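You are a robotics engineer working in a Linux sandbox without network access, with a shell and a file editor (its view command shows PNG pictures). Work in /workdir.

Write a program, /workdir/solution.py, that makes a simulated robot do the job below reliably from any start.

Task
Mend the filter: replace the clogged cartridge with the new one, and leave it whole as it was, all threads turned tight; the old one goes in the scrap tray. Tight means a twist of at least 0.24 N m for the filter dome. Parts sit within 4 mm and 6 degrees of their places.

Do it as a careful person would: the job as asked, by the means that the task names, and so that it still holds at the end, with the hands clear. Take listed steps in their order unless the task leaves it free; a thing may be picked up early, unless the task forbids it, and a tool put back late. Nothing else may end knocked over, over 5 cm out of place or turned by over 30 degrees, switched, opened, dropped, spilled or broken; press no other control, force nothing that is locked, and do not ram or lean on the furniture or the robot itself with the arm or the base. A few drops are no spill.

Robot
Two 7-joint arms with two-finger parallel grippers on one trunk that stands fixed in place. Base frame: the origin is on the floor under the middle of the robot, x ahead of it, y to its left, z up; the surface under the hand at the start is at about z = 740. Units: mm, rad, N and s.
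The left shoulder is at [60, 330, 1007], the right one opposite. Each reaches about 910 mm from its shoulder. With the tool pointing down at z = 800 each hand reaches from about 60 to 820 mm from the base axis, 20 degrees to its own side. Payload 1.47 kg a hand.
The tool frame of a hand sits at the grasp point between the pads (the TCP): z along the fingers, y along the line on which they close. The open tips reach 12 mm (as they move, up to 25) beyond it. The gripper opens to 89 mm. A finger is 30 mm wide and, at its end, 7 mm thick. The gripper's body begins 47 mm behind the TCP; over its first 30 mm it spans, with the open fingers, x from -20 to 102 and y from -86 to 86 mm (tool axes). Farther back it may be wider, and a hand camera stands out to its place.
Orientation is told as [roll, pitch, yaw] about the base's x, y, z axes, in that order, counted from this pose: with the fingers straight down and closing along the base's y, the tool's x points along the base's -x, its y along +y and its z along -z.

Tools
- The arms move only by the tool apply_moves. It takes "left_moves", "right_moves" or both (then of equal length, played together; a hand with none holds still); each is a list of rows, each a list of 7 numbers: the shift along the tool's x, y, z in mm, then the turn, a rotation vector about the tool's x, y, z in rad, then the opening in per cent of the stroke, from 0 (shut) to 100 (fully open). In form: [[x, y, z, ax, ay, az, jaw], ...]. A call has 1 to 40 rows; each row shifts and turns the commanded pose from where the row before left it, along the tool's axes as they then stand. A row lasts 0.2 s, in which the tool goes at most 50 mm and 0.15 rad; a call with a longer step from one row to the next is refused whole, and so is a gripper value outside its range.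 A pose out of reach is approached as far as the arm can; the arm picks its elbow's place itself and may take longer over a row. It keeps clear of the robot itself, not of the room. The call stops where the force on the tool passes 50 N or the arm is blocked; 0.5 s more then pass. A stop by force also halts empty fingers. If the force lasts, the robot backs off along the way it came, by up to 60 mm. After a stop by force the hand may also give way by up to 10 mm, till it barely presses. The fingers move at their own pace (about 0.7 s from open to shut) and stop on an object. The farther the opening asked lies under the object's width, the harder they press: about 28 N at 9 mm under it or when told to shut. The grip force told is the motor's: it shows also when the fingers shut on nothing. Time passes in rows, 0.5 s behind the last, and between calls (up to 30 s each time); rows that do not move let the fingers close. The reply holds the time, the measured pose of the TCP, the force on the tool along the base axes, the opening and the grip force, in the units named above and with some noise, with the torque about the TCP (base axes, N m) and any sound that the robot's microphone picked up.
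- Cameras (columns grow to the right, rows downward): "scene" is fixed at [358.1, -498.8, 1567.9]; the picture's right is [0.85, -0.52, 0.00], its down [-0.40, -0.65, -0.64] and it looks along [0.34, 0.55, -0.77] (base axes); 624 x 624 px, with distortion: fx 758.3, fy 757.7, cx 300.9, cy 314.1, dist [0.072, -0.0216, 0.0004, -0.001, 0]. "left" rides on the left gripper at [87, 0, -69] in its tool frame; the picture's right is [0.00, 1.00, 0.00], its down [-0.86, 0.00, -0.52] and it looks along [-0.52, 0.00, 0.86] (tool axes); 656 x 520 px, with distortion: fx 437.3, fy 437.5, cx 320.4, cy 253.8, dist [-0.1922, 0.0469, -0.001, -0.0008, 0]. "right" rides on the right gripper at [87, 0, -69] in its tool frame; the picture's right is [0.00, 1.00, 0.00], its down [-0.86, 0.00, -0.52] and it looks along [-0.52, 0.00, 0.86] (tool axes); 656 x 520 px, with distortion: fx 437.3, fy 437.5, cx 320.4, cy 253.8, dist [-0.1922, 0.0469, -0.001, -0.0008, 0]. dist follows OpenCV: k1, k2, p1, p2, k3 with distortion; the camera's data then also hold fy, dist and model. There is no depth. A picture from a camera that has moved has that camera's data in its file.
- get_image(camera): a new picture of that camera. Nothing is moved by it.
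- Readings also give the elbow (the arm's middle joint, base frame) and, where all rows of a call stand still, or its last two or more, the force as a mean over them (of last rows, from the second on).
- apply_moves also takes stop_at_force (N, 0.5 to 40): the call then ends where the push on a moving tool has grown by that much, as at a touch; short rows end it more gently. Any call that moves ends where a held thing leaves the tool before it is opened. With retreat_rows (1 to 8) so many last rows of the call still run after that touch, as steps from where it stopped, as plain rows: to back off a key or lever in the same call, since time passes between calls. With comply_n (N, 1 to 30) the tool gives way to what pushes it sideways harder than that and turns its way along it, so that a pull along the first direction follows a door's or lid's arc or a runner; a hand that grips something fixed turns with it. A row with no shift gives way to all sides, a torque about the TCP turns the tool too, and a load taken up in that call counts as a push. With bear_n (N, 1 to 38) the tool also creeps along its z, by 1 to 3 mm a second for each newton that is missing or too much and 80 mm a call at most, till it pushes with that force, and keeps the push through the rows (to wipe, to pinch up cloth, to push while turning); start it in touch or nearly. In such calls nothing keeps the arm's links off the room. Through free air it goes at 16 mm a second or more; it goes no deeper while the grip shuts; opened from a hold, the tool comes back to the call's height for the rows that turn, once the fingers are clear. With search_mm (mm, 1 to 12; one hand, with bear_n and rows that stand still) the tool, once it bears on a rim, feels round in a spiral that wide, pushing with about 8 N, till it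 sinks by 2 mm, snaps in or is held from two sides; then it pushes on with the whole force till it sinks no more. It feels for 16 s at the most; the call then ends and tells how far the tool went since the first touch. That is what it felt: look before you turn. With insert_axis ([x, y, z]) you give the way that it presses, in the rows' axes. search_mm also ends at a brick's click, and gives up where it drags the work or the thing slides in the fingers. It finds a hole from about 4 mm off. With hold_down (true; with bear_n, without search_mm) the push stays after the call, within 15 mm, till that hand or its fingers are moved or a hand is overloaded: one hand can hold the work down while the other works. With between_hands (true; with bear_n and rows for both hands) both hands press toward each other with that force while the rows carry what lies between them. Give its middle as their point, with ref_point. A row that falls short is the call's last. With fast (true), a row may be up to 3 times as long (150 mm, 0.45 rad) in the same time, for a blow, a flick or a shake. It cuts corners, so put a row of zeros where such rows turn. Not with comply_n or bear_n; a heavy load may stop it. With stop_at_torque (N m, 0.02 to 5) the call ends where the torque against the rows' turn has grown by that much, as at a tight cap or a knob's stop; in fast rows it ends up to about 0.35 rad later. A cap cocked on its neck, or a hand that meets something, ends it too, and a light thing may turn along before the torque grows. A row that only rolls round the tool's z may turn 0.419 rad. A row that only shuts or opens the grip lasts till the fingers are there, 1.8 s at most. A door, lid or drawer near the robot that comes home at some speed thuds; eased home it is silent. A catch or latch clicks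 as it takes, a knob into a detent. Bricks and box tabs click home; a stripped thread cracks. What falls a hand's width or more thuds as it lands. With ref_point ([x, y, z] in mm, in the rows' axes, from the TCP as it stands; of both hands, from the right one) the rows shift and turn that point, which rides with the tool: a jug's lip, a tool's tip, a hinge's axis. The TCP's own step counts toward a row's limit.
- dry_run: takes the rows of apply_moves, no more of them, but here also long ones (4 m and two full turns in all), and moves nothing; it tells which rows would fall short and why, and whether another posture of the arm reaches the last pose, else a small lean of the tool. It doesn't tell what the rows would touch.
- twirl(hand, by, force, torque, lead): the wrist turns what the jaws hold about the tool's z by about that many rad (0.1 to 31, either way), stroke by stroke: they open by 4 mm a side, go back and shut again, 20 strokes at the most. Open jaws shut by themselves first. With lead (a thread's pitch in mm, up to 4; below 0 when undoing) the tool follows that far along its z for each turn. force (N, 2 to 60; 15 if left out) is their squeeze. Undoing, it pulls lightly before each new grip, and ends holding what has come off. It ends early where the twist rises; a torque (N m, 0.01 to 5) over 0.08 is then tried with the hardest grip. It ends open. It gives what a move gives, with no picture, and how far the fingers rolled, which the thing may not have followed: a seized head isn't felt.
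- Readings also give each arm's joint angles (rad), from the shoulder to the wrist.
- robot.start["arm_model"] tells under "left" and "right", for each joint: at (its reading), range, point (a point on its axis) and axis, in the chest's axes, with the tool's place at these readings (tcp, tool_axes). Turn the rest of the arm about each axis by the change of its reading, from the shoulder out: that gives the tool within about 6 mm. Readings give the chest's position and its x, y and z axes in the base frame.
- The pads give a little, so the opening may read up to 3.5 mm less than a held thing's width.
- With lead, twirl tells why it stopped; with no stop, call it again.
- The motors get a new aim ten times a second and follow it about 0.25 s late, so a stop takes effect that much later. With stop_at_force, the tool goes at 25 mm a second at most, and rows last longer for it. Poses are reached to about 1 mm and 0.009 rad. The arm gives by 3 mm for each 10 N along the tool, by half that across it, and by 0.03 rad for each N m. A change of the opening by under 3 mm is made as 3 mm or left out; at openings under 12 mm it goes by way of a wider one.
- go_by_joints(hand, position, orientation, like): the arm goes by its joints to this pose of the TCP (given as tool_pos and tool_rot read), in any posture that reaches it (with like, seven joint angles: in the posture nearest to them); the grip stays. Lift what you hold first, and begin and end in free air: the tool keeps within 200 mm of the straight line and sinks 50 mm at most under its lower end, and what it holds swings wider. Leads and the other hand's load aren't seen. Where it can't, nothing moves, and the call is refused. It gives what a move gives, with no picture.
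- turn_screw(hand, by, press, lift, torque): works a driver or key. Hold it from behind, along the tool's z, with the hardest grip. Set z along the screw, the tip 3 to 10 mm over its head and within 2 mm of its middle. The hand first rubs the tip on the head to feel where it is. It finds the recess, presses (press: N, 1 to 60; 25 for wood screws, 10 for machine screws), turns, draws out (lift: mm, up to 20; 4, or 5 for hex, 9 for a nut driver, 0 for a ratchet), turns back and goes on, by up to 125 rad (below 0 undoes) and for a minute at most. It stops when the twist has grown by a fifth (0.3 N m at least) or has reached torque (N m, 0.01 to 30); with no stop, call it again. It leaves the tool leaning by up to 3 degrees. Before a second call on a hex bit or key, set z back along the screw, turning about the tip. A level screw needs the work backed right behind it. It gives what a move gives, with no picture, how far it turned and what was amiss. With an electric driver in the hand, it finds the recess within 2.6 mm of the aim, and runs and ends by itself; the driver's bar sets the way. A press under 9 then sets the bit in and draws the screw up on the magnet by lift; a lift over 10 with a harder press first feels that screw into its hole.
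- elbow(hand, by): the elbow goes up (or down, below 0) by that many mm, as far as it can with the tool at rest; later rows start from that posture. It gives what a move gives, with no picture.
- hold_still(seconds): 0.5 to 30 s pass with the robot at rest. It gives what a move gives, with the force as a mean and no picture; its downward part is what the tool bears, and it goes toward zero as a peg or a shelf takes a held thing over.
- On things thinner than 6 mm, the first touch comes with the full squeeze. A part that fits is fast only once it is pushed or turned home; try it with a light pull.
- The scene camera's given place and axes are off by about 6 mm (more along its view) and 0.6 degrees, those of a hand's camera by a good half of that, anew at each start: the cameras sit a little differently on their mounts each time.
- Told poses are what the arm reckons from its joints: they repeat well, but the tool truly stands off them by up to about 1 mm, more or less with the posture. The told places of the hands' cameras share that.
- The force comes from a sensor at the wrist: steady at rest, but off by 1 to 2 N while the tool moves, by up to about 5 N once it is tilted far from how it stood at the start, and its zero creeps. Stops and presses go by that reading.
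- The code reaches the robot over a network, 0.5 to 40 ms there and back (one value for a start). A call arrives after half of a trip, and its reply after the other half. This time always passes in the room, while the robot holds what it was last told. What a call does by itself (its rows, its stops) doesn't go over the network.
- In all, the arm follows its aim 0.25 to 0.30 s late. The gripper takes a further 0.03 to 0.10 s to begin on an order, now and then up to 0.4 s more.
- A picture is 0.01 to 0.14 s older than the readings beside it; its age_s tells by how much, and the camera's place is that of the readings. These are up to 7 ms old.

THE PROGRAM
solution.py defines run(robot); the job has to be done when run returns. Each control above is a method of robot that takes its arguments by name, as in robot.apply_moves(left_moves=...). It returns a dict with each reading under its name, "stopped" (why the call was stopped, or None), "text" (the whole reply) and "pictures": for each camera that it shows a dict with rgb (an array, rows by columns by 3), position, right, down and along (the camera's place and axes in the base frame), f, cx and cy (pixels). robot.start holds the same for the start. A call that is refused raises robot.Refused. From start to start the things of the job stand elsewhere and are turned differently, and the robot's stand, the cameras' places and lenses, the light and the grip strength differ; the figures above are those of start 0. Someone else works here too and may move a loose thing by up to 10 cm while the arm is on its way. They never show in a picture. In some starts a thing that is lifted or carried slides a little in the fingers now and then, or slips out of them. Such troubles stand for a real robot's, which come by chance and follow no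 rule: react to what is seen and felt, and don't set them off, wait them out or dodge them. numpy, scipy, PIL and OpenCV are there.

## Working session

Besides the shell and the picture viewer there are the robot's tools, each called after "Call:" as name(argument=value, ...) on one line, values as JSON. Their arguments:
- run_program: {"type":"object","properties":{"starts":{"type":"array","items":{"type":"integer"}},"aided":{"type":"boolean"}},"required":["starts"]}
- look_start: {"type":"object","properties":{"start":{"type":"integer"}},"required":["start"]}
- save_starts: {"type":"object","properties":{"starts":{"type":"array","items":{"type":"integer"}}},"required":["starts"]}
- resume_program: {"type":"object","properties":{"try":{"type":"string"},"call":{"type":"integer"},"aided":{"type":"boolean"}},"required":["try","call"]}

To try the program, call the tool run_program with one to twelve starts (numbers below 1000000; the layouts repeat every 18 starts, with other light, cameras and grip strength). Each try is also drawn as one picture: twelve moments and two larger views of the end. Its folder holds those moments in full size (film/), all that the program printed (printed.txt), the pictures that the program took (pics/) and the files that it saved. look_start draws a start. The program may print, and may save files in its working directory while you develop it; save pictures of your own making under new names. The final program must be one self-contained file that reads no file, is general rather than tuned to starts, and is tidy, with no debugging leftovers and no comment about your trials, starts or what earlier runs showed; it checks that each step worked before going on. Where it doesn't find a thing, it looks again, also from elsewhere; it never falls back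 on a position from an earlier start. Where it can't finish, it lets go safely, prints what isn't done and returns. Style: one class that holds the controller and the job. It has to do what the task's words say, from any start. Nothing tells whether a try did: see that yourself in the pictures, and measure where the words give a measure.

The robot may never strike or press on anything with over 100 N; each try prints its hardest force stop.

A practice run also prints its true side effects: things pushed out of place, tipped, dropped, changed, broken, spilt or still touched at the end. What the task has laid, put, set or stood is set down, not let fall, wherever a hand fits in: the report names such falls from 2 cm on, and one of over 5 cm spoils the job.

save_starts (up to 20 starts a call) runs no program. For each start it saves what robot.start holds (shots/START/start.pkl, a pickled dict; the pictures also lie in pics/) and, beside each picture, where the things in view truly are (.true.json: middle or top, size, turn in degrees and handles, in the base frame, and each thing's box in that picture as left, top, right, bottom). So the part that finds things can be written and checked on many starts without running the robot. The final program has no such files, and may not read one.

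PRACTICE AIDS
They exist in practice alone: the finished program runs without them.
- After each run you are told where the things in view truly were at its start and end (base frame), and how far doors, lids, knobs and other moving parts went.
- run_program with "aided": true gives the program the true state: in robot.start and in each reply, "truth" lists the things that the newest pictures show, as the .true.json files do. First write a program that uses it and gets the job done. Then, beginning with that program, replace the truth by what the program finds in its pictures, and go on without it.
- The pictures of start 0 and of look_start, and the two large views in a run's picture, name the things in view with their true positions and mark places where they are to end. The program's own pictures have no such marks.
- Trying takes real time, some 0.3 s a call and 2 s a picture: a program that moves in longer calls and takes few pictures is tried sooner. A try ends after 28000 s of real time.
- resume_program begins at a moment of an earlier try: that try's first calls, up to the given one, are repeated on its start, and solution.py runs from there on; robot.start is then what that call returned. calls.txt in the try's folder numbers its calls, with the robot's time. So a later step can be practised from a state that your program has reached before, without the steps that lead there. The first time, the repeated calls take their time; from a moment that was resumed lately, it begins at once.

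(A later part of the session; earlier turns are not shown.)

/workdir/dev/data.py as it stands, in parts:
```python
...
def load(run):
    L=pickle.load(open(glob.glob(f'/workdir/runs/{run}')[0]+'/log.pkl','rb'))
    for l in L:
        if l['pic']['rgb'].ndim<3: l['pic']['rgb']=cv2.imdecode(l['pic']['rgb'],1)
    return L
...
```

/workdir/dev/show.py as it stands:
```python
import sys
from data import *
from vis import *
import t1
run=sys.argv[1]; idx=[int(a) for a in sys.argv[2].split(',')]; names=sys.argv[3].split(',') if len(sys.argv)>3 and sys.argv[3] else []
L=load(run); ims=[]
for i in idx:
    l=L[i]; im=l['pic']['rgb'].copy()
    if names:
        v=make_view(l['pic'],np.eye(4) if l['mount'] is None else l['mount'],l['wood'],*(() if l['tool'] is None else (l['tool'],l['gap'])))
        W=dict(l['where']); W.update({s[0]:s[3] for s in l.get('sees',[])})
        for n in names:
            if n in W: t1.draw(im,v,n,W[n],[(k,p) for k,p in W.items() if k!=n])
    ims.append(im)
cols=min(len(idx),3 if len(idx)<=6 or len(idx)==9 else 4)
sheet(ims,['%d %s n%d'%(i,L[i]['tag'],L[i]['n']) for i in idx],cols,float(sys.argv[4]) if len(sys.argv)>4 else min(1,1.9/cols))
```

View /workdir/runs/023_start59/film.png

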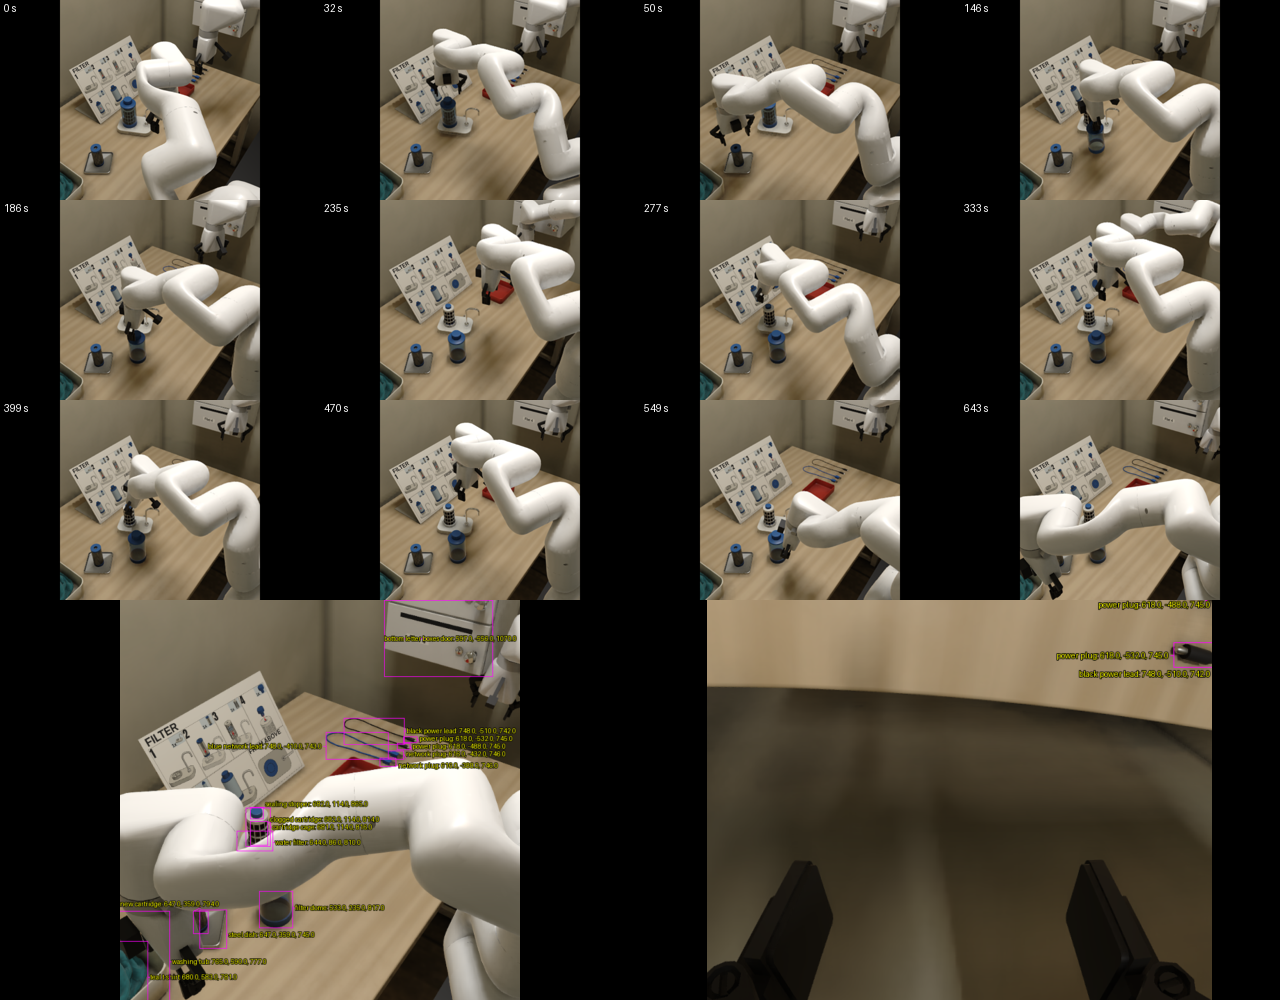

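```bash
cd /workdir; sed -n 75,100p runs/023_start59/printed.txt | cut -c1-170; cat > dev/brief.sh <<'E'
#!/bin/bash
# brief.sh RUN [max lines]: drops, troubles, searches
grep -E "STEP|DROP |Trouble|Could|located|mended|Not done|CRASH" /workdir/runs/$1/printed.txt | grep -v -E "STEP check" | sed -E 's/^ *([0-9]+) +[0-9]+ +/\1 /; s/cartridge/c/g; s/Trouble: /!/; s/STEP //; s/ \(the readings.*//' | cut -c1-130 | tail -n +${3:-5} | head -${2:-40}
E
chmod +x dev/brief.sh; for s in 60 61; do echo == $s; dev/brief.sh 023_start$s 40; done
```

```text
  63   186 STEP check cage
  63   186  locate cage
  64   190   travel left [642.8, 113.4, 1020.3, 0.0, -0.0, 0.14] goal z 1020 elbow [250.0, 276.0, 1229.0] q7 -2.6
    best_fit cage 1 views 36 poses q 0.20 ([646.0, 126.0, 833.0], 10) 1.0s
    best_fit cage 1 views 36 poses q 0.68 ([706.0, 86.0, 791.0], 179) 1.0s
  67   197   travel left [650.2, 107.3, 928.1, -0.11, -0.28, 0.14] goal z 928 elbow [212.0, 293.0, 1260.0] q7 -2.6
  69   202   travel left [697.4, 90.0, 910.1, 0.0, -0.0, 2.34] goal z 910 elbow [293.0, 228.0, 1162.0] q7 -0.5
  71   206   travel left [697.3, 89.5, 909.6, 0.0, -0.0, 1.24] goal z 910 elbow [298.0, 243.0, 1163.0] q7 -1.5
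  73   209   travel left [697.1, 90.5, 909.6, 0.0, -0.0, 0.14] goal z 910 elbow [303.0, 255.0, 1162.0] q7 -2.6
    best_fit cage 4 views 36 poses q 0.09 ([703.0, 110.0, 768.0], 89) 3.0s
    best_fit cage 1 views 36 poses q 0.32 ([668.0, 137.0, 816.0], 20) 1.3s
    best_fit cage 1 views 36 poses q 0.39 ([623.0, -468.0, 774.0], 93) 1.0s
  75   222   travel left [469.6, 89.2, 1030.2, 0.0, -0.0, 0.27] goal z 1030 elbow [101.0, 304.0, 1301.0] q7 -2.3
  76   226   travel right [564.7, -453.7, 926.8, -0.07, -0.29, -0.74] goal z 928 elbow [121.0, -336.0, 1298.0] q7 -2.7
  78   232   travel right [612.5, -465.4, 910.2, 0.0, -0.0, -2.94] goal z 910 elbow [244.0, -267.0, 1232.0] q7 -0.8
  80   235   travel right [613.0, -464.9, 909.6, 0.0, -0.0, -1.84] goal z 910 elbow [235.0, -294.0, 1245.0] q7 -1.8
  82   238   travel right [612.6, -466.2, 909.8, 0.0, -0.0, -0.74] goal z 910 elbow [228.0, -317.0, 1252.0] q7 -2.8
    best_fit cage 4 views 0 poses q 0.00 None 0.0s
  84   243   travel right [470.1, -466.1, 1030.5, 0.0, -0.0, -1.12] goal z 1030 elbow [55.0, -367.0, 1302.0] q7 -2.2
  85   245   travel left [379.7, 112.1, 1020.1, 0.0, -0.0, -0.1] goal z 1020 elbow [14.0, 330.0, 1301.0] q7 -2.7
    best_fit cage 1 views 36 poses q 0.32 ([658.0, 118.0, 799.0], 71) 0.9s
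    best_fit cage 1 views 36 poses q 0.37 ([663.0, 131.0, 811.0], 175) 0.9s
  88   254   travel left [605.3, 150.7, 928.6, -0.09, -0.28, 0.18] goal z 928 elbow [165.0, 304.0, 1284.0] q7 -2.6
  90   259   travel left [653.4, 134.6, 910.1, 0.0, -0.0, 2.38] goal z 910 elbow [249.0, 249.0, 1223.0] q7 -0.5
  92   263   travel left [653.8, 133.5, 909.8, 0.0, -0.0, 1.28] goal z 910 elbow [254.0, 264.0, 1223.0] q7 -1.5
  94   266   travel left [652.2, 134.1, 910.4, 0.0, -0.0, 0.18] goal z 910 elbow [259.0, 284.0, 1224.0] q7 -2.6
== 60
25 clear_away dome
36 DEV DROP dome row 2 of 14
!the dome slipped out of the fingers
56 located dome True pic20 [575.9, 72.0, 774.3] ERR [0.9, -1.0, -0.4] tilt 0/0
61 clear_away dome
82 clear_away cage
101 scrap old c
114 DEV DROP old c row 11 of 20
!the old c slipped out of the fingers
144 located old c True pic46 [654.2, -122.1, 760.0] ERR [0.3, 0.7, 0.4] tilt 90/90
146 scrap old c
!the fingers met something on the way to the old c
170 scrap old c
!the fingers met something on the way to the old c
194 scrap old c
!the fingers met something on the way to the old c
218 scrap old c
236 scrap old c
255 mount new c
!the new c has moved in the fingers
294 located base True pic94 [545.2, -40.6, 739.6] ERR [0.3, -2.2, -0.4] tilt 0/0
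302 mount new c
323 mount cage
346 mount dome
359 DEV DROP dome row 11 of 24
!the dome slipped out of the fingers
380 located dome True pic118 [438.2, -153.7, 776.0] ERR [0.4, 1.3, -0.1] tilt 90/90
385 mount dome
405 mount dome
430 tighten
464 end
The filter is mended.
== 61
26 clear_away dome
47 clear_away cage
68 scrap old c
80 DEV DROP old c row 8 of 18
!the old c slipped out of the fingers
109 located old c True pic35 [500.3, -198.2, 759.8] ERR [-1.2, -1.3, 0.1] tilt 90/90
111 scrap old c
133 scrap old c
154 scrap old c
174 mount new c
187 DEV DROP new c row 12 of 20
!the new c slipped out of the fingers
213 located new c True pic64 [595.1, 84.7, 740.0] ERR [-0.9, -0.3, 0.1] tilt 0/0
213 mount new c
236 mount cage
258 mount dome
268 DEV DROP dome row 9 of 24
!the dome slipped out of the fingers
287 located dome True pic84 [493.1, 142.3, 740.0] ERR [-0.9, 0.3, -0.7] tilt 0/0
291 mount dome
313 tighten
347 end
The filter is mended.
```

```bash
cd /workdir; for s in 54 55 56 57 58; do echo == $s; dev/brief.sh 023_start$s 22; done
```

```text
== 54
26 clear_away dome
46 clear_away cage
55 DEV DROP cage row 4 of 14
!the cage slipped out of the fingers
207 located cage False pic90 None 
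218 located stopper True pic96 [614.9, 81.9, 851.0] ERR [-0.1, -1.1, -0.1] tilt 0/0
334 located old c False pic156 None 
336 clear_away stopper
!the left arm was stopped: stopped in row 6 (left hand): the force on the tool passed its limit at 50 N
502 located cage True pic230 [615.5, 82.2, 843.8] ERR [-0.4, 0.3, -22.8] tilt 179/0
617 located old c False pic290 None 
619 clear_away cage
!the cage is not where it was
641 located cage True pic301 [616.4, 82.3, 766.0] ERR [-0.6, -0.7, 0.6] tilt 0/0
764 located old c False pic365 None 
767 clear_away cage
!something is in the way under the cage
813 located base True pic381 [507.4, 325.3, 739.7] ERR [-0.3, 0.5, -1.3] tilt 0/1
835 located new c True pic391 [641.3, 343.0, 744.0] ERR [-0.7, 0.0, 0.1] tilt 0/0
847 located old c True pic397 [506.8, 323.8, 764.0] ERR [-0.2, -0.2, -0.9] tilt 0/1
850 scrap old c
872 scrap old c
== 55
26 clear_away dome
37 DEV DROP dome row 5 of 14
!the dome slipped out of the fingers
57 located dome True pic20 [493.0, -60.5, 774.1] ERR [-0.0, 0.5, -0.6] tilt 0/0
62 clear_away dome
83 clear_away cage
90 DEV DROP cage row 5 of 14
!the cage slipped out of the fingers
109 located base True pic36 [495.8, -62.2, 739.6] ERR [0.2, 0.2, -0.5] tilt 0/0
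251 located cage False pic107 None 
263 located stopper True pic113 [496.2, -61.5, 851.0] ERR [0.2, 0.5, -0.1] tilt 0/0
359 located old c False pic161 None 
362 clear_away stopper
!the left arm was stopped: stopped in row 5 (left hand): the force on the tool passed its limit at 50 N
397 located base True pic174 [515.2, -43.7, 739.5] ERR [-0.2, 0.3, -0.5] tilt 0/0
410 located cage True pic181 [516.5, -44.0, 766.0] ERR [-0.5, 1.0, 0.6] tilt 0/0
508 located old c False pic229 None 
510 clear_away cage
!something is in the way under the cage
Could not set the part aside: something is in the way under the cage
557 located base True pic244 [436.8, 48.4, 739.6] ERR [0.0, 0.0, -0.4] tilt 0/0
571 located dome True pic251 [286.6, 244.5, 740.0] ERR [-0.4, 0.5, 0.3] tilt 0/0
== 56
26 clear_away dome
46 clear_away cage
53 DEV DROP cage row 7 of 14
!the cage slipped out of the fingers
202 located cage False pic90 None 
215 located stopper True pic96 [598.0, 129.3, 851.0] ERR [-0.0, 0.3, -0.1] tilt 0/0
306 located old c False pic144 None 
308 clear_away stopper
!the left arm was stopped: stopped in row 7 (left hand): the force on the tool passed its limit at 61 N
345 located base True pic157 [597.5, 129.1, 739.5] ERR [0.3, 0.7, -0.5] tilt 0/0
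358 located cage True pic164 [598.9, 127.9, 766.0] ERR [-0.1, 0.9, 0.6] tilt 0/0
449 located old c False pic212 None 
451 clear_away cage
!something is in the way under the cage
514 located base True pic236 [391.5, 95.4, 739.5] ERR [0.4, 1.2, -0.5] tilt 0/0
533 located old c True pic246 [390.7, 95.2, 764.0] ERR [0.7, 1.2, 0.1] tilt 0/0
536 scrap old c
547 DEV DROP old c row 17 of 24
!the old c slipped out of the fingers
577 located old c True pic261 [681.4, -189.2, 764.3] ERR [-0.5, 0.1, 0.4] tilt 90/90
579 mount new c
602 mount cage
== 57
25 clear_away dome
33 DEV DROP dome row 4 of 14
!the dome slipped out of the fingers
53 located dome True pic20 [544.1, 82.7, 774.1] ERR [-0.9, -0.3, -0.6] tilt 0/0
58 clear_away dome
82 clear_away cage
103 scrap old c
125 mount new c
139 DEV DROP new c row 5 of 14
!the left arm did not reach its goal
161 mount new c
!the base is not where it was
Could not set the part aside: something is in the way under the new c
201 mount new c
!the base is not where it was
236 mount new c
!the new c has moved in the fingers
268 mount new c
290 mount cage
303 DEV DROP cage row 9 of 18
!the cage slipped out of the fingers
322 located base True pic96 [547.3, 80.6, 739.2] ERR [-0.2, -0.1, -0.8] tilt 0/0
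== 58
25 clear_away dome
34 DEV DROP dome row 6 of 14
!the dome slipped out of the fingers
54 located dome True pic20 [686.0, 61.2, 774.1] ERR [-1.0, 0.2, -0.6] tilt 0/0
59 clear_away dome
81 clear_away cage
88 DEV DROP cage row 6 of 14
!the cage slipped out of the fingers
107 located base True pic36 [686.9, 64.8, 739.6] ERR [-0.4, -0.5, -0.4] tilt 0/0
254 located cage False pic107 None 
265 located stopper True pic113 [687.2, 65.0, 851.0] ERR [-0.8, -0.0, -0.1] tilt 0/0
373 located old c False pic169 None 
375 clear_away stopper
!the left arm was stopped: stopped in row 8 (left hand): the force on the tool passed its limit at 68 N
416 located cage True pic183 [687.1, 66.1, 766.0] ERR [-0.9, 0.1, 0.6] tilt 0/0
524 located old c False pic239 None 
526 clear_away cage
!something is in the way under the cage
568 located base True pic253 [546.6, 277.7, 740.4] ERR [-0.7, 1.3, -0.6] tilt 0/1
597 located stopper True pic266 [563.5, 67.3, 769.0] 
612 located new c True pic273 [676.3, 369.0, 744.0] 
750 located old c False pic339 None 
```

```bash
cd /workdir/dev; cat data.py t1.py | cut -c1-220; python3 show.py 023_start59 19,22,23,24,25,26,27,28,29 ""
```

```text
import pickle,cv2,numpy as np,glob
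def load(run):
    L=pickle.load(open(glob.glob(f'/workdir/runs/{run}')[0]+'/log.pkl','rb'))
    for l in L:
        if l['pic']['rgb'].ndim<3: l['pic']['rgb']=cv2.imdecode(l['pic']['rgb'],1)
    return L
def sheet(ims,labels,cols,sc,out='/workdir/v/a.png'):
    ims=[cv2.resize(np.ascontiguousarray(i[:,:,::-1]),None,fx=sc,fy=sc,interpolation=cv2.INTER_AREA if sc<1 else cv2.INTER_CUBIC) for i in ims]
    H=max(i.shape[0] for i in ims);W=max(i.shape[1] for i in ims);rows=(len(ims)+cols-1)//cols
    M=np.zeros((rows*H,cols*W,3),np.uint8)
    for k,i in enumerate(ims):
        cv2.putText(i,str(labels[k]),(4,14),0,.45,(0,255,255),1)
        M[k//cols*H:k//cols*H+i.shape[0],k%cols*W:k%cols*W+i.shape[1]]=i
    cv2.imwrite(out,M)
from data import *
from vis import *
import time
R0=np.diag([-1.,1,-1])
NM={'dome':'filter dome','cage':'cartridge cage','stopper':'sealing stopper','old cartridge':'clogged cartridge','new cartridge':'new cartridge'}
def tool(l,h=None):
    p=l['pose'][h or l['cam']]; return frame(p[:3],Rotation.from_euler('xyz',p[3:]).as_matrix()@R0)
def wood_of(L,cam):
    v=[]
    for l in [l for l in L if l['cam']==cam][:5]:
        rgb=l['pic']['rgb']; v.append(np.median(chroma(rgb)[rgb.mean(2)>60],0))
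    return np.median(v,0)
def view(l,mount,wood):
    c=l['cam']
    return make_view(l['pic'],mount,wood,*(() if c=='scene' else (tool(l),l['gap'][c])))
def true_pose(l,name):
    t=l['truth'][NM[name]]; return frame(np.array(t['centre'])-UP*height_of(name)/2)
def draw(im,v,name,pose,others=(),k=1):
    pts,n,f,s=match_edges(v,name,pose,others,3)
    for p,q,w in zip(project(v,carry(pose,pts)),f,s):
        good=w*np.exp(-(np.linalg.norm(p-q)/1.5)**2)>.5
        cv2.circle(im,tuple(((p+.5)*k*16-8).round().astype(int)),16,(0,255,0) if good else (255,0,0),-1,cv2.LINE_AA,4)
    c,_=cv2.findContours((v['clear']<.5).astype('u1'),cv2.RETR_LIST,cv2.CHAIN_APPROX_SIMPLE); cv2.drawContours(im,[x*k for x in c],-1,(255,255,0),1)
    return im
def calib(L,idx=range(5),verbose=True):
    wood=wood_of(L,'left'); mount=np.eye(4)
    V=[view(L[i],mount,wood) for i in idx]; p=true_pose(L[0],'dome'); p[2,3]=764
    p2,q=fit(V,'dome',p,(20,.3,.002,1e-4),mount=mount,reaches=(25,20,16,12,9,6,4,3,3))
    if verbose: print(mount[:3,3].round(2),Rotation.from_matrix(mount[:3,:3]).as_rotvec().round(4),(p2-p)[:3,3].round(2),round(q,2))
    return mount,wood,V,p2
RUNS=['010_start%d'%i for i in(2,4,5,7,11,13,15,17)]+['008_start9','008_start1']
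if __name__=='__main__':
    for r in RUNS[::-1]:
        L=load(r); t=time.time(); mount,wood,V,p=calib(L)
    print(time.time()-t)
    ims=[draw(cv2.resize(L[i]['pic']['rgb'],None,fx=2,fy=2,interpolation=cv2.INTER_CUBIC),V[i],'dome',p,k=2)[150:900,250:950] for i in (0,1,4)]
    sheet(ims,range(3),3,.9)
```

View /workdir/v/a.png

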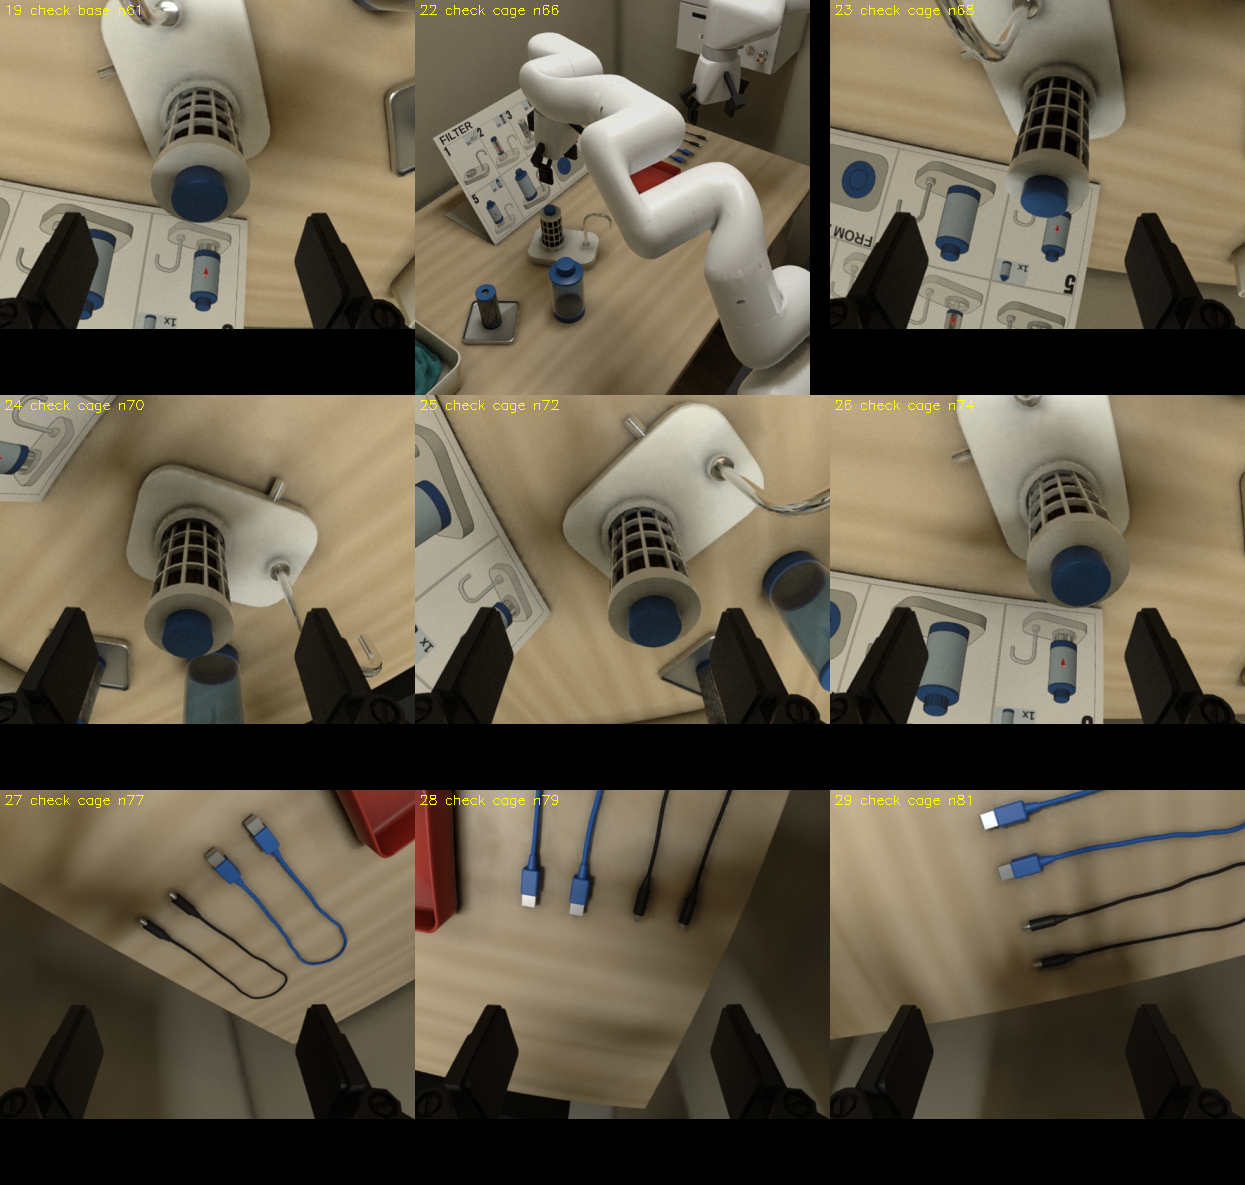

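```bash
cd /workdir; awk '$1>=146 && $1<=290' runs/023_start60/printed.txt | grep -v "travel" | grep -E "pic|feel|shut|cmd|STEP" | grep -v "STEP check" | cut -c1-175 | sed -n '1,6p;12,15p;28,70p'
```

```text
 146   355   pic47 sees tray True sh 0.93/0.93 ag 0.91 at [600.9, -270.8, 740.0] tilt 0.1 moved [-0.4, 0.1, -0.0] ERR [0.9, 1.2, -0.5] tilt 0/0
 146   355 STEP scrap old cartridge
 149   359   pic48 sees old cartridge True sh 0.75/0.84 ag 0.93 at [653.3, -122.5, 760.0] tilt 89.6 moved [-0.9, -0.4, -0.1] ERR [-0.5, 0.3, 0.3] tilt 90/90
 150   361   feel [562.2, -143.6, 802.1] short 35.5 F [0.4, 0.2, 1.5] 
 156   374   pic49 sees base True sh 0.46/0.46 ag 0.37 at [578.4, 71.2, 739.7] tilt 0.0 moved [0.2, 0.1, 0.0] ERR [21.6, -88.1, -0.3] tilt 0/0
 159   379   pic50 sees dome True sh 0.56/0.62 ag 0.79 at [415.0, 29.4, 739.4] tilt 0.0 moved [0.0, 0.3, 0.1] ERR [1.0, -1.6, -0.3] tilt 0/0
 170   399 STEP scrap old cartridge
 173   403   pic56 sees old cartridge True sh 0.78/0.86 ag 0.93 at [653.6, -122.4, 760.0] tilt 89.6 moved [-0.3, -0.5, 0.0] ERR [-0.2, 0.3, 0.3] tilt 90/90
 174   405   feel [560.0, -143.2, 800.1] short 34.2 F [0.0, -0.2, -0.2] 
 180   418   pic57 sees base True sh 0.45/0.45 ag 0.37 at [578.4, 71.2, 739.8] tilt 0.0 moved [0.0, -0.0, 0.0] ERR [21.4, -88.2, -0.3] tilt 0/0
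 211   472   pic68 sees stopper True sh 0.93/0.94 ag 0.93 at [435.3, 175.2, 824.0] tilt 0.0 moved [-0.0, 0.0, -0.0] ERR [1.3, -0.8, -1.1] tilt 0/0
 213   475   pic69 sees new cartridge True sh 0.78/0.79 ag 0.98 at [610.1, 250.6, 744.1] tilt 0.0 moved [0.1, 0.0, 0.0] ERR [1.1, -1.4, 0.2] tilt 0/0
 216   484   pic70 sees old cartridge True sh 0.75/0.75 ag 0.83 at [654.2, -122.2, 760.0] tilt 89.7 moved [0.6, -0.1, -0.0] ERR [0.4, 0.6, 0.3] tilt 90/90
 218   487   pic71 sees tray True sh 0.96/0.96 ag 0.92 at [611.2, -280.9, 740.0] tilt 0.0 moved [5.2, -8.1, 0.0] ERR [1.2, 1.2, -0.5] tilt 0/0
 218   487 STEP scrap old cartridge
 221   491   pic72 sees old cartridge True sh 0.75/0.81 ag 0.92 at [653.4, -122.2, 759.9] tilt 89.7 moved [-0.9, 0.1, -0.1] ERR [-0.4, 0.6, 0.2] tilt 90/90
 222   493   feel [569.9, -141.3, 767.8] short 0.7 F [0.3, 0.2, 0.2] 
 223   493   pic73 sees old cartridge True sh 0.59/0.70 ag 0.56 at [653.9, -122.3, 760.1] tilt 90.1 moved [0.5, -0.2, 0.2] ERR [0.1, 0.4, 0.0] tilt 90/90
 224   495   shut 41.6 [569.8, -141.3, 768.4, 0.1, -0.45, 0.22] F [1.0, 0.3, 2.9]
 225   496   feel [569.5, -141.6, 779.5] short 1.0 F [0.3, 0.4, -0.6] foot [653.6, -122.8, 771.0]
 227   498   pic74 sees old cartridge True sh 0.66/0.69 ag 0.42 at [654.3, -121.7, 790.5] tilt 89.9 moved [0.2, 0.6, 0.1] ERR [0.5, 1.1, -0.4] tilt 90/90
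 230   503   pic75 sees old cartridge True sh 0.30/0.67 ag 0.44 at [482.1, -110.9, 772.5] tilt 3.6 moved [-2.3, 3.7, 1.3] ERR [0.2, 0.7, 0.5] tilt 4/177
 232   508   feel [487.3, -122.4, 826.3] short 8.5 F [1.0, -0.3, 0.8] foot [484.2, -114.2, 740.5]
 236   512   pic76 sees old cartridge True sh 0.79/0.93 ag 0.81 at [485.4, -114.8, 740.9] tilt 0.0 moved [0.6, -0.5, 0.9] ERR [0.4, 0.2, 1.0] tilt 0/180
 236   512 STEP scrap old cartridge
 239   516   pic77 sees old cartridge True sh 0.88/0.93 ag 0.88 at [485.1, -113.5, 740.8] tilt 0.0 moved [-0.3, 1.3, -0.2] ERR [0.1, 1.5, 0.9] tilt 0/180
 240   519   feel [484.2, -113.3, 818.4] short 1.0 F [1.0, -1.2, 0.1] 
 241   519   pic78 sees old cartridge True sh 0.74/0.89 ag 0.67 at [485.4, -113.6, 740.0] tilt 0.0 moved [0.3, -0.2, -0.8] ERR [0.4, 1.4, 0.1] tilt 0/180
 243   522   shut 41.9 [485.4, -113.3, 818.7, 0.0, 0.0, -1.23] F [1.0, -1.1, 0.7]
 244   523   feel [485.0, -113.4, 830.6] short 0.4 F [0.6, -0.9, -1.0] foot [484.6, -113.9, 752.0]
 246   525   pic79 sees old cartridge True sh 0.63/0.90 ag 0.63 at [485.2, -113.5, 769.8] tilt 0.9 moved [0.3, 0.2, 0.2] ERR [1.0, 1.7, -0.1] tilt 1/179
 249   528   pic80 sees old cartridge True sh 0.83/0.86 ag 0.66 at [611.3, -280.9, 807.4] tilt 0.5 moved [-0.1, 0.5, 0.1] ERR [0.7, 1.1, 0.5] tilt 1/179
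 249   528   pic80 sees tray True sh 0.98/0.98 ag 0.50 at [611.1, -281.0, 740.0] tilt 0.0 moved [-0.1, -0.2, 0.0] ERR [1.1, 1.0, -0.5] tilt 0/0
 251   535   feel [610.3, -280.3, 822.4] short 8.1 F [1.2, -0.5, 0.5] foot [610.5, -280.1, 744.0]
 255   540   pic81 sees old cartridge True sh 0.77/0.80 ag 0.89 at [610.7, -280.0, 744.1] tilt 0.0 moved [-0.3, 0.1, 0.1] ERR [0.7, 2.0, 0.2] tilt 0/180
 255   540 STEP mount new cartridge
 259   549   pic82 sees new cartridge True sh 0.63/0.67 ag 0.87 at [610.3, 250.3, 744.2] tilt 0.1 moved [0.2, -0.3, 0.1] ERR [1.3, -1.6, 0.3] tilt 0/0
 260   552   feel [610.9, 250.2, 822.3] short 0.6 F [0.0, -0.3, 0.0] 
 261   552   pic83 sees new cartridge True sh 0.45/0.48 ag 0.51 at [610.2, 250.2, 744.2] tilt 0.1 moved [-0.0, -0.2, -0.0] ERR [1.2, -1.8, 0.3] tilt 0/0
 264   556   shut 41.9 [610.2, 250.4, 822.1, 0.0, 0.0, 1.56] F [-0.1, -0.4, -0.2]
 265   558   feel [610.0, 249.9, 833.9] short 0.6 F [-0.2, -0.4, -1.0] foot [610.2, 249.7, 756.0]
 267   560   pic84 sees new cartridge True sh 0.66/0.67 ag 0.61 at [610.2, 249.4, 777.9] tilt 0.2 moved [0.4, -0.3, -0.1] ERR [1.1, -1.5, 0.0] tilt 0/0
 270   563   pic85 sees new cartridge False sh 0.29/0.33 ag 0.36 at [576.4, 72.1, 814.0] tilt 0.1 moved [0.0, 0.0, 0.0] ERR [-1.6, -9.0, 5.1] tilt 0/45
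 274   571   pic86 sees new cartridge False sh 0.29/0.39 ag 0.53 at [497.4, 380.1, 770.5] tilt 0.2 moved [0.0, 0.0, 0.0] ERR [0.2, -14.9, 6.6] tilt 0/15
 276   577   feel [493.0, 358.1, 819.4] short 7.7 F [-0.3, -0.3, 0.4] foot [495.4, 379.4, 739.6]
 280   582   pic87 sees new cartridge True sh 0.89/0.91 ag 1.00 at [495.1, 379.8, 740.0] tilt 0.0 moved [-0.1, 0.3, -0.0] ERR [1.1, -1.2, 0.1] tilt 0/0
 282   586   pic88 sees base False sh 0.08/0.08 ag 0.25 at [578.5, 71.3, 739.8] tilt 0.0 moved [0.0, 0.0, 0.0] ERR [45.3, 23.8, -0.2] tilt 0/0
```

```bash
cd /workdir/dev; python3 show.py 023_start60 46,48,49,56,72,73,82,83,84 ""
```

```text
(no output)
```

View /workdir/v/a.png

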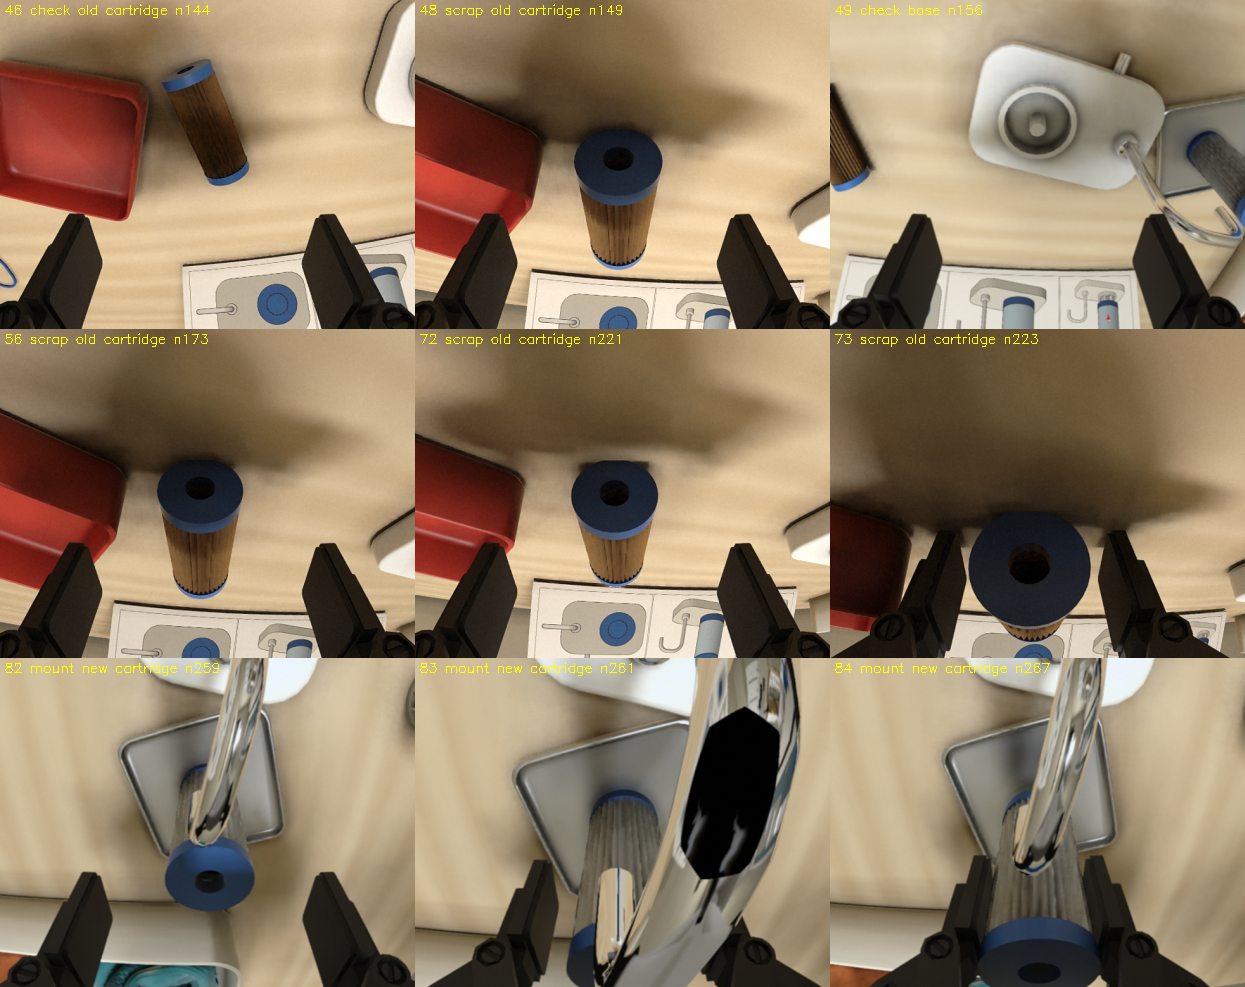

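```bash
cd /workdir/dev; cat > trail.py <<'E'
import sys,pickle,numpy as np
L=pickle.load(open('/workdir/runs/%s/log.pkl'%sys.argv[1],'rb'))
NM={'dome':'filter dome','cage':'cartridge cage','stopper':'sealing stopper','old':'clogged cartridge','new':'new cartridge','tray':'scrap tray','base':'water filter','dish':'steel dish'}
a,b=(int(x) for x in sys.argv[3].split('-')) if len(sys.argv)>3 else (0,9999)
for k in sys.argv[2].split(','):
    last=None; out=[]
    for i,l in enumerate(L):
        t=l['truth'].get(NM[k])
        if t and a<=i<=b:
            v=np.r_[t['centre'],t['yaw']*(k in('base','tray')),t['tilt']]
            if last is None or np.abs(v-last).max()>3: out.append('%d(n%d):%s'%(i,l['n'],','.join('%d'%x for x in v))); last=v
    print(k,' '.join(out))
E
python3 trail.py 023_start60 base,tray,old,dish 28-95; awk '$1>=131 && $1<=156' ../runs/023_start60/printed.txt | grep -E "travel|cmd|feel" | cut -c1-150
```

```text
base 28(n85):581,119,810,76,0 85(n270):551,-5,830,68,13 86(n274):544,10,810,74,0 88(n282):557,7,810,65,0
tray 28(n85):600,-272,760,-112,0 57(n180):605,-274,760,-113,0 65(n204):610,-282,760,-112,0
old 28(n85):578,73,814,0,0 35(n113):577,73,866,0,0 36(n123):605,-134,760,0,90 74(n227):605,-134,791,0,90 75(n230):484,-114,822,0,177 76(n236):485,-115,790,0,180 79(n246):485,-115,820,0,179 80(n249):611,-282,857,0,179 81(n255):610,-282,794,0,180
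dish 28(n85):609,253,745,0,0
 131   327   travel left [613.5, 243.9, 894.4, 0.0, -0.0, 0.34] goal z 894 elbow [211.0, 295.0, 1261.0] q7 -2.7
 133   332   travel left [470.2, 244.1, 1029.7, 0.0, -0.0, 0.59] goal z 1030 elbow [55.0, 337.0, 1305.0] q7 -2.3
 134   334   travel right [527.7, -208.2, 1019.3, 0.0, -0.0, -0.25] goal z 1020 elbow [115.0, -314.0, 1299.0] q7 -2.6
 137   339   travel right [549.0, -154.1, 928.1, 0.1, -0.28, -0.15] goal z 928 elbow [115.0, -307.0, 1299.0] q7 -2.7
 139   344   travel right [596.3, -136.2, 910.0, 0.0, -0.0, -2.35] goal z 910 elbow [190.0, -220.0, 1251.0] q7 -0.6
 141   347   travel right [595.6, -137.0, 910.0, 0.0, -0.0, -1.25] goal z 910 elbow [194.0, -239.0, 1256.0] q7 -1.7
 143   351   travel right [595.4, -137.2, 909.8, 0.0, -0.0, -0.15] goal z 910 elbow [199.0, -253.0, 1259.0] q7 -2.7
 145   355   travel right [601.1, -270.5, 910.4, 0.0, -0.0, -0.39] goal z 909 elbow [192.0, -284.0, 1270.0] q7 -2.7
 148   359   travel right [558.1, -144.8, 810.6, 0.07, -0.32, 0.22] goal z 810 elbow [185.0, -277.0, 1272.0] q7 -2.9
 150   361   feel [562.2, -143.6, 802.1] short 35.5 F [0.4, 0.2, 1.5] 
 154   370   travel right [472.5, -269.7, 1030.5, 0.0, -0.0, -0.65] goal z 1030 elbow [54.0, -336.0, 1305.0] q7 -2.3
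 155   374   travel left [578.0, 70.7, 912.8, 0.0, -0.0, 0.04] goal z 913 elbow [211.0, 260.0, 1254.0] q7 -2.6
```

```bash
cd /workdir/dev; python3 trail.py 023_start60 base,dome,dish 0-30; awk '$1>=26 && $1<=88' ../runs/023_start60/printed.txt | grep -E "cmd|feel|pic|shut|DROP" | cut -c1-170; grep twirl ../runs/023_start60/printed.txt | cut -c1-200; for s in 55 57 58; do python3 trail.py 023_start$s base 0-40; done
```

```text
base 0(n2):598,32,810,-71,0 25(n72):581,119,810,76,0
dome 0(n2):575,73,841,0,0 14(n45):575,73,851,0,0 25(n72):576,74,985,0,1 26(n76):414,31,848,0,0 27(n82):414,31,816,0,0
dish 0(n2):612,245,745,0,0 25(n72):609,253,745,0,0
  28    59   pic12 sees base True sh 0.81/0.81 ag 0.78 at [575.9, 72.1, 739.7] tilt 0.0 moved [0.0, 0.2, -0.0] ERR [0.9, -0.9, -0.3] tilt 0/0
  28    59   pic12 sees dome True sh 0.74/0.79 ag 0.83 at [575.7, 72.0, 763.9] tilt 0.0 moved [-0.1, -0.1, -0.0] ERR [0.7, -0.9, -0.8] tilt 0/0
  29    62   feel [575.9, 71.7, 921.5] short 0.4 F [-0.1, -0.1, 0.2] 
  30    62   pic13 sees base True sh 0.80/0.80 ag 0.74 at [575.8, 72.1, 739.7] tilt 0.0 moved [-0.1, 0.0, -0.0] ERR [0.9, -0.8, -0.3] tilt 0/0
  30    62   pic13 sees dome True sh 0.71/0.72 ag 0.74 at [575.7, 72.1, 764.0] tilt 0.0 moved [0.1, -0.0, 0.0] ERR [0.7, -0.9, -0.7] tilt 0/0
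  34    67   shut 37.6 [575.8, 72.7, 921.2, 0.0, 0.0, 0.04] F [0.0, -0.3, 0.2]
  35   135     cmd twirl at [575.3, 72.7, 937.2, -0.0, -0.0, 5.44] miss [-0.5, 0.0, 16.0, -0.005, -0.0, 5.405] F [-0.2, -0.2, -1.1] T [0.04, -0.03, 0.01] gap 37.6 elbow [
  36   136   feel [575.5, 72.8, 949.9] short 0.7 F [-0.1, 0.0, -1.3] foot [575.3, 72.3, 792.7]
  36   136 DEV DROP dome row 2 of 14
  39   144     cmd apply_moves at [575.3, 72.2, 1014.5, -0.01, -0.0, 5.44] miss [-0.2, -0.6, -51.458, -0.0, -0.001, 0.0] F [-0.1, -0.1, -0.2] T [0.0, -0.02, 0.01] gap 0.0
  45   160   pic14 sees base True sh 0.52/0.52 ag 0.83 at [575.9, 72.1, 739.7] tilt 0.0 moved [0.1, -0.0, 0.0] ERR [1.0, -0.8, -0.3] tilt 0/0
  56   180  located dome True pic20 [575.9, 72.0, 774.3] ERR [0.9, -1.0, -0.4] tilt 0/0
  58   188   pic21 sees new cartridge True sh 0.80/0.81 ag 0.99 at [613.2, 243.6, 744.0] tilt 0.0 moved [-0.0, -0.1, 0.0] ERR [1.2, -1.4, 0.1] tilt 0/0
  61   196   pic22 sees tray True sh 0.94/0.94 ag 0.92 at [601.3, -270.9, 740.0] tilt 0.1 moved [0.2, 0.0, -0.0] ERR [1.3, 1.2, -0.5] tilt 0/0
  65   203   pic23 sees base True sh 0.83/0.83 ag 0.78 at [576.0, 72.1, 739.7] tilt 0.0 moved [0.1, 0.0, -0.0] ERR [1.1, -0.8, -0.3] tilt 0/0
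  65   203   pic23 sees dome True sh 0.71/0.72 ag 0.84 at [575.8, 72.0, 774.3] tilt 0.0 moved [-0.3, -0.1, -0.0] ERR [0.8, -1.0, -0.4] tilt 0/0
  66   206   feel [575.9, 72.4, 932.3] short 0.6 F [-0.3, -0.1, 0.2] 
  67   206   pic24 sees base True sh 0.82/0.82 ag 0.73 at [575.9, 72.0, 739.7] tilt 0.0 moved [-0.1, -0.1, 0.0] ERR [1.0, -0.9, -0.3] tilt 0/0
  67   206   pic24 sees dome True sh 0.64/0.67 ag 0.75 at [575.8, 71.9, 774.4] tilt 0.0 moved [0.1, 0.0, 0.1] ERR [0.8, -1.1, -0.3] tilt 0/0
  68   208   shut 37.6 [575.8, 72.8, 932.4, 0.0, 0.0, 0.04] F [-2.6, 1.6, 0.9]
  69   218     cmd twirl at [576.0, 72.6, 937.8, -0.0, -0.0, 5.45] miss [0.2, -0.2, 5.4, -0.001, -0.001, 5.411] F [-0.2, -0.3, -1.4] T [0.04, -0.04, 0.01] gap 37.6 elbow 
  70   219   feel [575.7, 72.5, 950.6] short 0.9 F [-0.4, -0.2, -1.4] foot [576.0, 72.2, 792.6]
  72   223   pic25 sees dome True sh 0.59/0.81 ag 0.76 at [578.1, 71.9, 908.0] tilt 1.3 moved [2.0, -0.7, -0.1] ERR [0.6, -1.2, -0.7] tilt 1/1
  76   234   pic26 sees dome True sh 0.68/0.74 ag 0.73 at [414.9, 29.2, 771.0] tilt 0.2 moved [-0.3, -0.0, -0.1] ERR [0.9, -1.6, -0.7] tilt 0/0
  78   239   feel [416.6, 29.7, 897.9] short 7.6 F [-0.5, 0.0, 0.3] foot [415.1, 29.2, 739.6]
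  82   244   pic27 sees dome True sh 0.48/0.58 ag 0.81 at [415.1, 29.1, 739.2] tilt 0.0 moved [-0.1, -0.3, -0.8] ERR [1.1, -1.9, -0.5] tilt 0/0
  85   247   pic28 sees base False sh 0.18/0.18 ag 0.33 at [575.9, 72.0, 739.7] tilt 0.0 moved [0.0, 0.0, 0.0] ERR [18.0, -87.9, -0.3] tilt 0/0
  85   247   pic28 sees cage True sh 0.65/0.65 ag 0.55 at [578.1, 71.2, 766.0] tilt 0.0 moved [2.3, -0.8, -0.0] ERR [0.1, -1.8, 0.6] tilt 0/0
  86   250   feel [578.0, 70.9, 845.4] short 0.7 F [-0.4, 0.0, -0.2] 
  87   250   pic29 sees base False sh 0.13/0.13 ag 0.43 at [575.9, 72.0, 739.7] tilt 0.0 moved [0.0, 0.0, 0.0] ERR [18.0, -87.9, -0.3] tilt 0/0
  87   250   pic29 sees cage True sh 0.64/0.65 ag 0.46 at [578.7, 71.2, 766.0] tilt 0.0 moved [0.5, -0.0, 0.0] ERR [0.7, -1.8, 0.7] tilt 0/0
      [35 twirl] fingers rolled: -17.977 | strokes: 6 | stopped: it has come off its thread and is still held
  35   135     cmd twirl at [575.3, 72.7, 937.2, -0.0, -0.0, 5.44] miss [-0.5, 0.0, 16.0, -0.005, -0.0, 5.405] F [-0.2, -0.2, -1.1] T [0.04, -0.03, 0.01] gap 37.6 elbow [184.0, 225.0, 1256.0]
      [69 twirl] fingers rolled: -5.411 | strokes: 2 | stopped: it has come off its thread and is still held
  69   218     cmd twirl at [576.0, 72.6, 937.8, -0.0, -0.0, 5.45] miss [0.2, -0.2, 5.4, -0.001, -0.001, 5.411] F [-0.2, -0.3, -1.4] T [0.04, -0.04, 0.01] gap 37.6 elbow [192.0, 242.0, 1259.0]
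base 0(n2):520,-99,810,-65,0 25(n73):541,-75,810,-26,0
base 0(n2):565,40,810,-75,0 25(n72):550,130,810,75,0
base 0(n2):715,23,810,-64,0 25(n71):698,111,810,66,0
```

```bash
cd /workdir; dev/brief.sh 023_start54 34 27;  echo ==55;  dev/brief.sh 023_start55 40 27
```

```text
892 mount new c
916 mount cage
926 DEV DROP cage row 8 of 24
!the left arm did not reach its goal
951 mount cage
974 mount stopper
1005 mount stopper
1029 mount stopper
1048 mount stopper
!the stopper does not go in
1268 located cage False pic522 None 
1373 located new c False pic574 None 
1478 located new c False pic628 None 
1567 located new c False pic674 None 
1686 located new c False pic732 None 
1794 located new c False pic786 None 
Not done: the new c is not in its place; the cage is not in its place; the stopper is not in its place; the dome is not in its pla
==55
586 located cage True pic258 [412.9, 393.4, 765.5] ERR [-0.2, -0.1, -0.6] tilt 90/90
605 located old c True pic266 [446.3, 310.3, 760.0] ERR [-0.0, -0.0, 0.1] tilt 90/90
608 scrap old c
627 scrap old c
648 scrap old c
668 scrap old c
688 mount new c
702 DEV DROP new c row 3 of 12
!the new c slipped out of the fingers
730 located new c True pic300 [548.4, 154.3, 764.0] ERR [0.3, 0.6, 0.0] tilt 85/86
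730 mount new c
749 mount new c
!the new c slipped out of the fingers
789 located new c True pic318 [550.4, 50.4, 740.0] ERR [0.4, 0.4, 0.1] tilt 0/180
789 mount new c
807 mount cage
828 mount cage
846 mount cage
865 mount cage
886 mount cage
907 mount cage
928 mount cage
949 mount cage
968 mount cage
986 mount cage
1007 mount cage
1028 mount cage
1049 mount cage
1068 mount cage
!something is in the way under the cage
Could not set the part aside: something is in the way under the cage
Could not set the part aside: something is in the way under the cage
Could not set the part aside: something is in the way under the cage
1128 located cage True pic405 [538.9, -2.8, 764.8] ERR [0.5, 0.6, -1.2] tilt 90/90
1134 mount cage
1156 mount cage
1177 mount stopper
!the fingers missed the stopper
1211 located stopper True pic429 [345.3, -281.2, 768.9] 
1211 mount stopper
```

```bash
cd /workdir; echo ==56; dev/brief.sh 023_start56 20 27;  echo ==57;  dev/brief.sh 023_start57 12 27; awk '$1>=133 && $1<=146' runs/023_start57/printed.txt | cut -c1-200; cd dev; python3 trail.py 023_start57 base,new 30-90;  python3 trail.py 023_start57 cage,stopper 85-130
```

```text
==56
623 mount stopper
646 mount stopper
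670 mount stopper
690 clear_away stopper
709 mount cage
735 mount stopper
756 mount stopper
!the stopper does not go in
826 located base True pic315 [389.3, 131.9, 739.9] ERR [0.7, 0.8, -0.1] tilt 0/0
970 located cage False pic387 None 
1073 located new c False pic439 None 
1153 located new c False pic481 None 
1242 located new c False pic527 None 
1355 located new c False pic585 None 
1454 located new c False pic635 None 
1536 located new c False pic677 None 
Not done: the new c is not in its place; the cage is not in its place; the stopper is not in its place; the dome is not in its pla
==57
335 located cage True pic103 [390.9, 208.6, 766.4] ERR [0.0, -0.2, -1.0] tilt 92/90
377 located stopper True pic124 [538.8, 76.4, 846.8] 
379 clear_away stopper
!the stopper is not where it was
392 clear_away stopper
!the stopper is not where it was
551 located stopper False pic206 None 
554 mount cage
581 mount cage
602 mount cage
!the cage does not go in
733 located stopper True pic253 [574.6, -302.5, 824.0] 
 135   327   shut 41.1 [569.9, 286.3, 822.0, 0.0, 0.0, 0.41] F [0.3, 0.3, 0.2]
 136   328   feel [570.4, 286.6, 834.6] short 0.8 F [0.2, 0.1, -0.7] foot [570.7, 286.7, 756.6]
 137   330   travel left [569.3, 286.7, 855.5, 0.0, -0.0, 0.41] goal z 845 elbow [189.0, 318.0, 1275.0] q7 -2.7
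 138   330   pic40 sees new cartridge True sh 0.78/0.84 ag 0.70 at [569.3, 287.5, 777.4] tilt 0.0 moved [-0.2, 0.7, -0.1] ERR [-0.6, 0.5, 0.5] tilt 0/0
 139   330 DEV DROP new cartridge row 5 of 14
 141   334     cmd apply_moves at [564.0, 239.1, 859.3, -0.0, -0.01, 0.32] miss [19.778, 157.256, -34.876, -0.005, -0.008, 0.292] F [1.0, -0.1, 2.5] T [-0.02, -0.02, -0.01] gap 40.5 elbow [186.0, 311.
 141   334   travel left [564.0, 239.1, 859.3, -0.0, -0.01, 0.32] goal z 864 elbow [186.0, 311.0, 1276.0] q7 -2.6
 141   334 RECOVER
 144   338   travel left [467.8, 478.6, 854.3, -0.0, 0.0, 0.85] goal z 818 elbow [124.0, 350.0, 1297.0] q7 -2.7
 145   338   pic41 sees new cartridge False sh 0.21/0.30 ag 0.39 at [467.5, 479.4, 776.2] tilt 0.1 moved [0.0, 0.0, 0.0] ERR [-6.5, -5.6, 31.3] tilt 0/3
base 30(n94):550,130,810,75,0 41(n145):555,127,810,70,0
new 30(n94):571,286,794,0,0 40(n138):570,287,827,0,0 41(n145):474,485,795,0,3 42(n151):464,484,794,0,0 50(n171):464,484,820,0,0 51(n174):546,81,865,0,0 52(n178):461,482,821,0,1 53(n185):411,350,819,0,1 54(n191):410,350,790,0,0 62(n213):410,351,820,0,0 63(n216):547,81,865,0,0 64(n220):411,327,820,0,1 65(n226):411,325,790,0,0 73(n245):410,325,821,0,0 74(n248):554,92,837,0,15 75(n252):411,324,821,0,0 76(n258):410,325,790,0,0 84(n278):410,324,820,0,0 85(n281):548,81,865,0,1 86(n290):548,81,814,0,0
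cage 85(n281):407,189,790,0,0 89(n302):407,188,821,0,0 90(n311):435,184,766,0,90
stopper 85(n281):407,188,839,0,0 89(n302):407,188,869,0,0 90(n311):212,896,12,0,63
```

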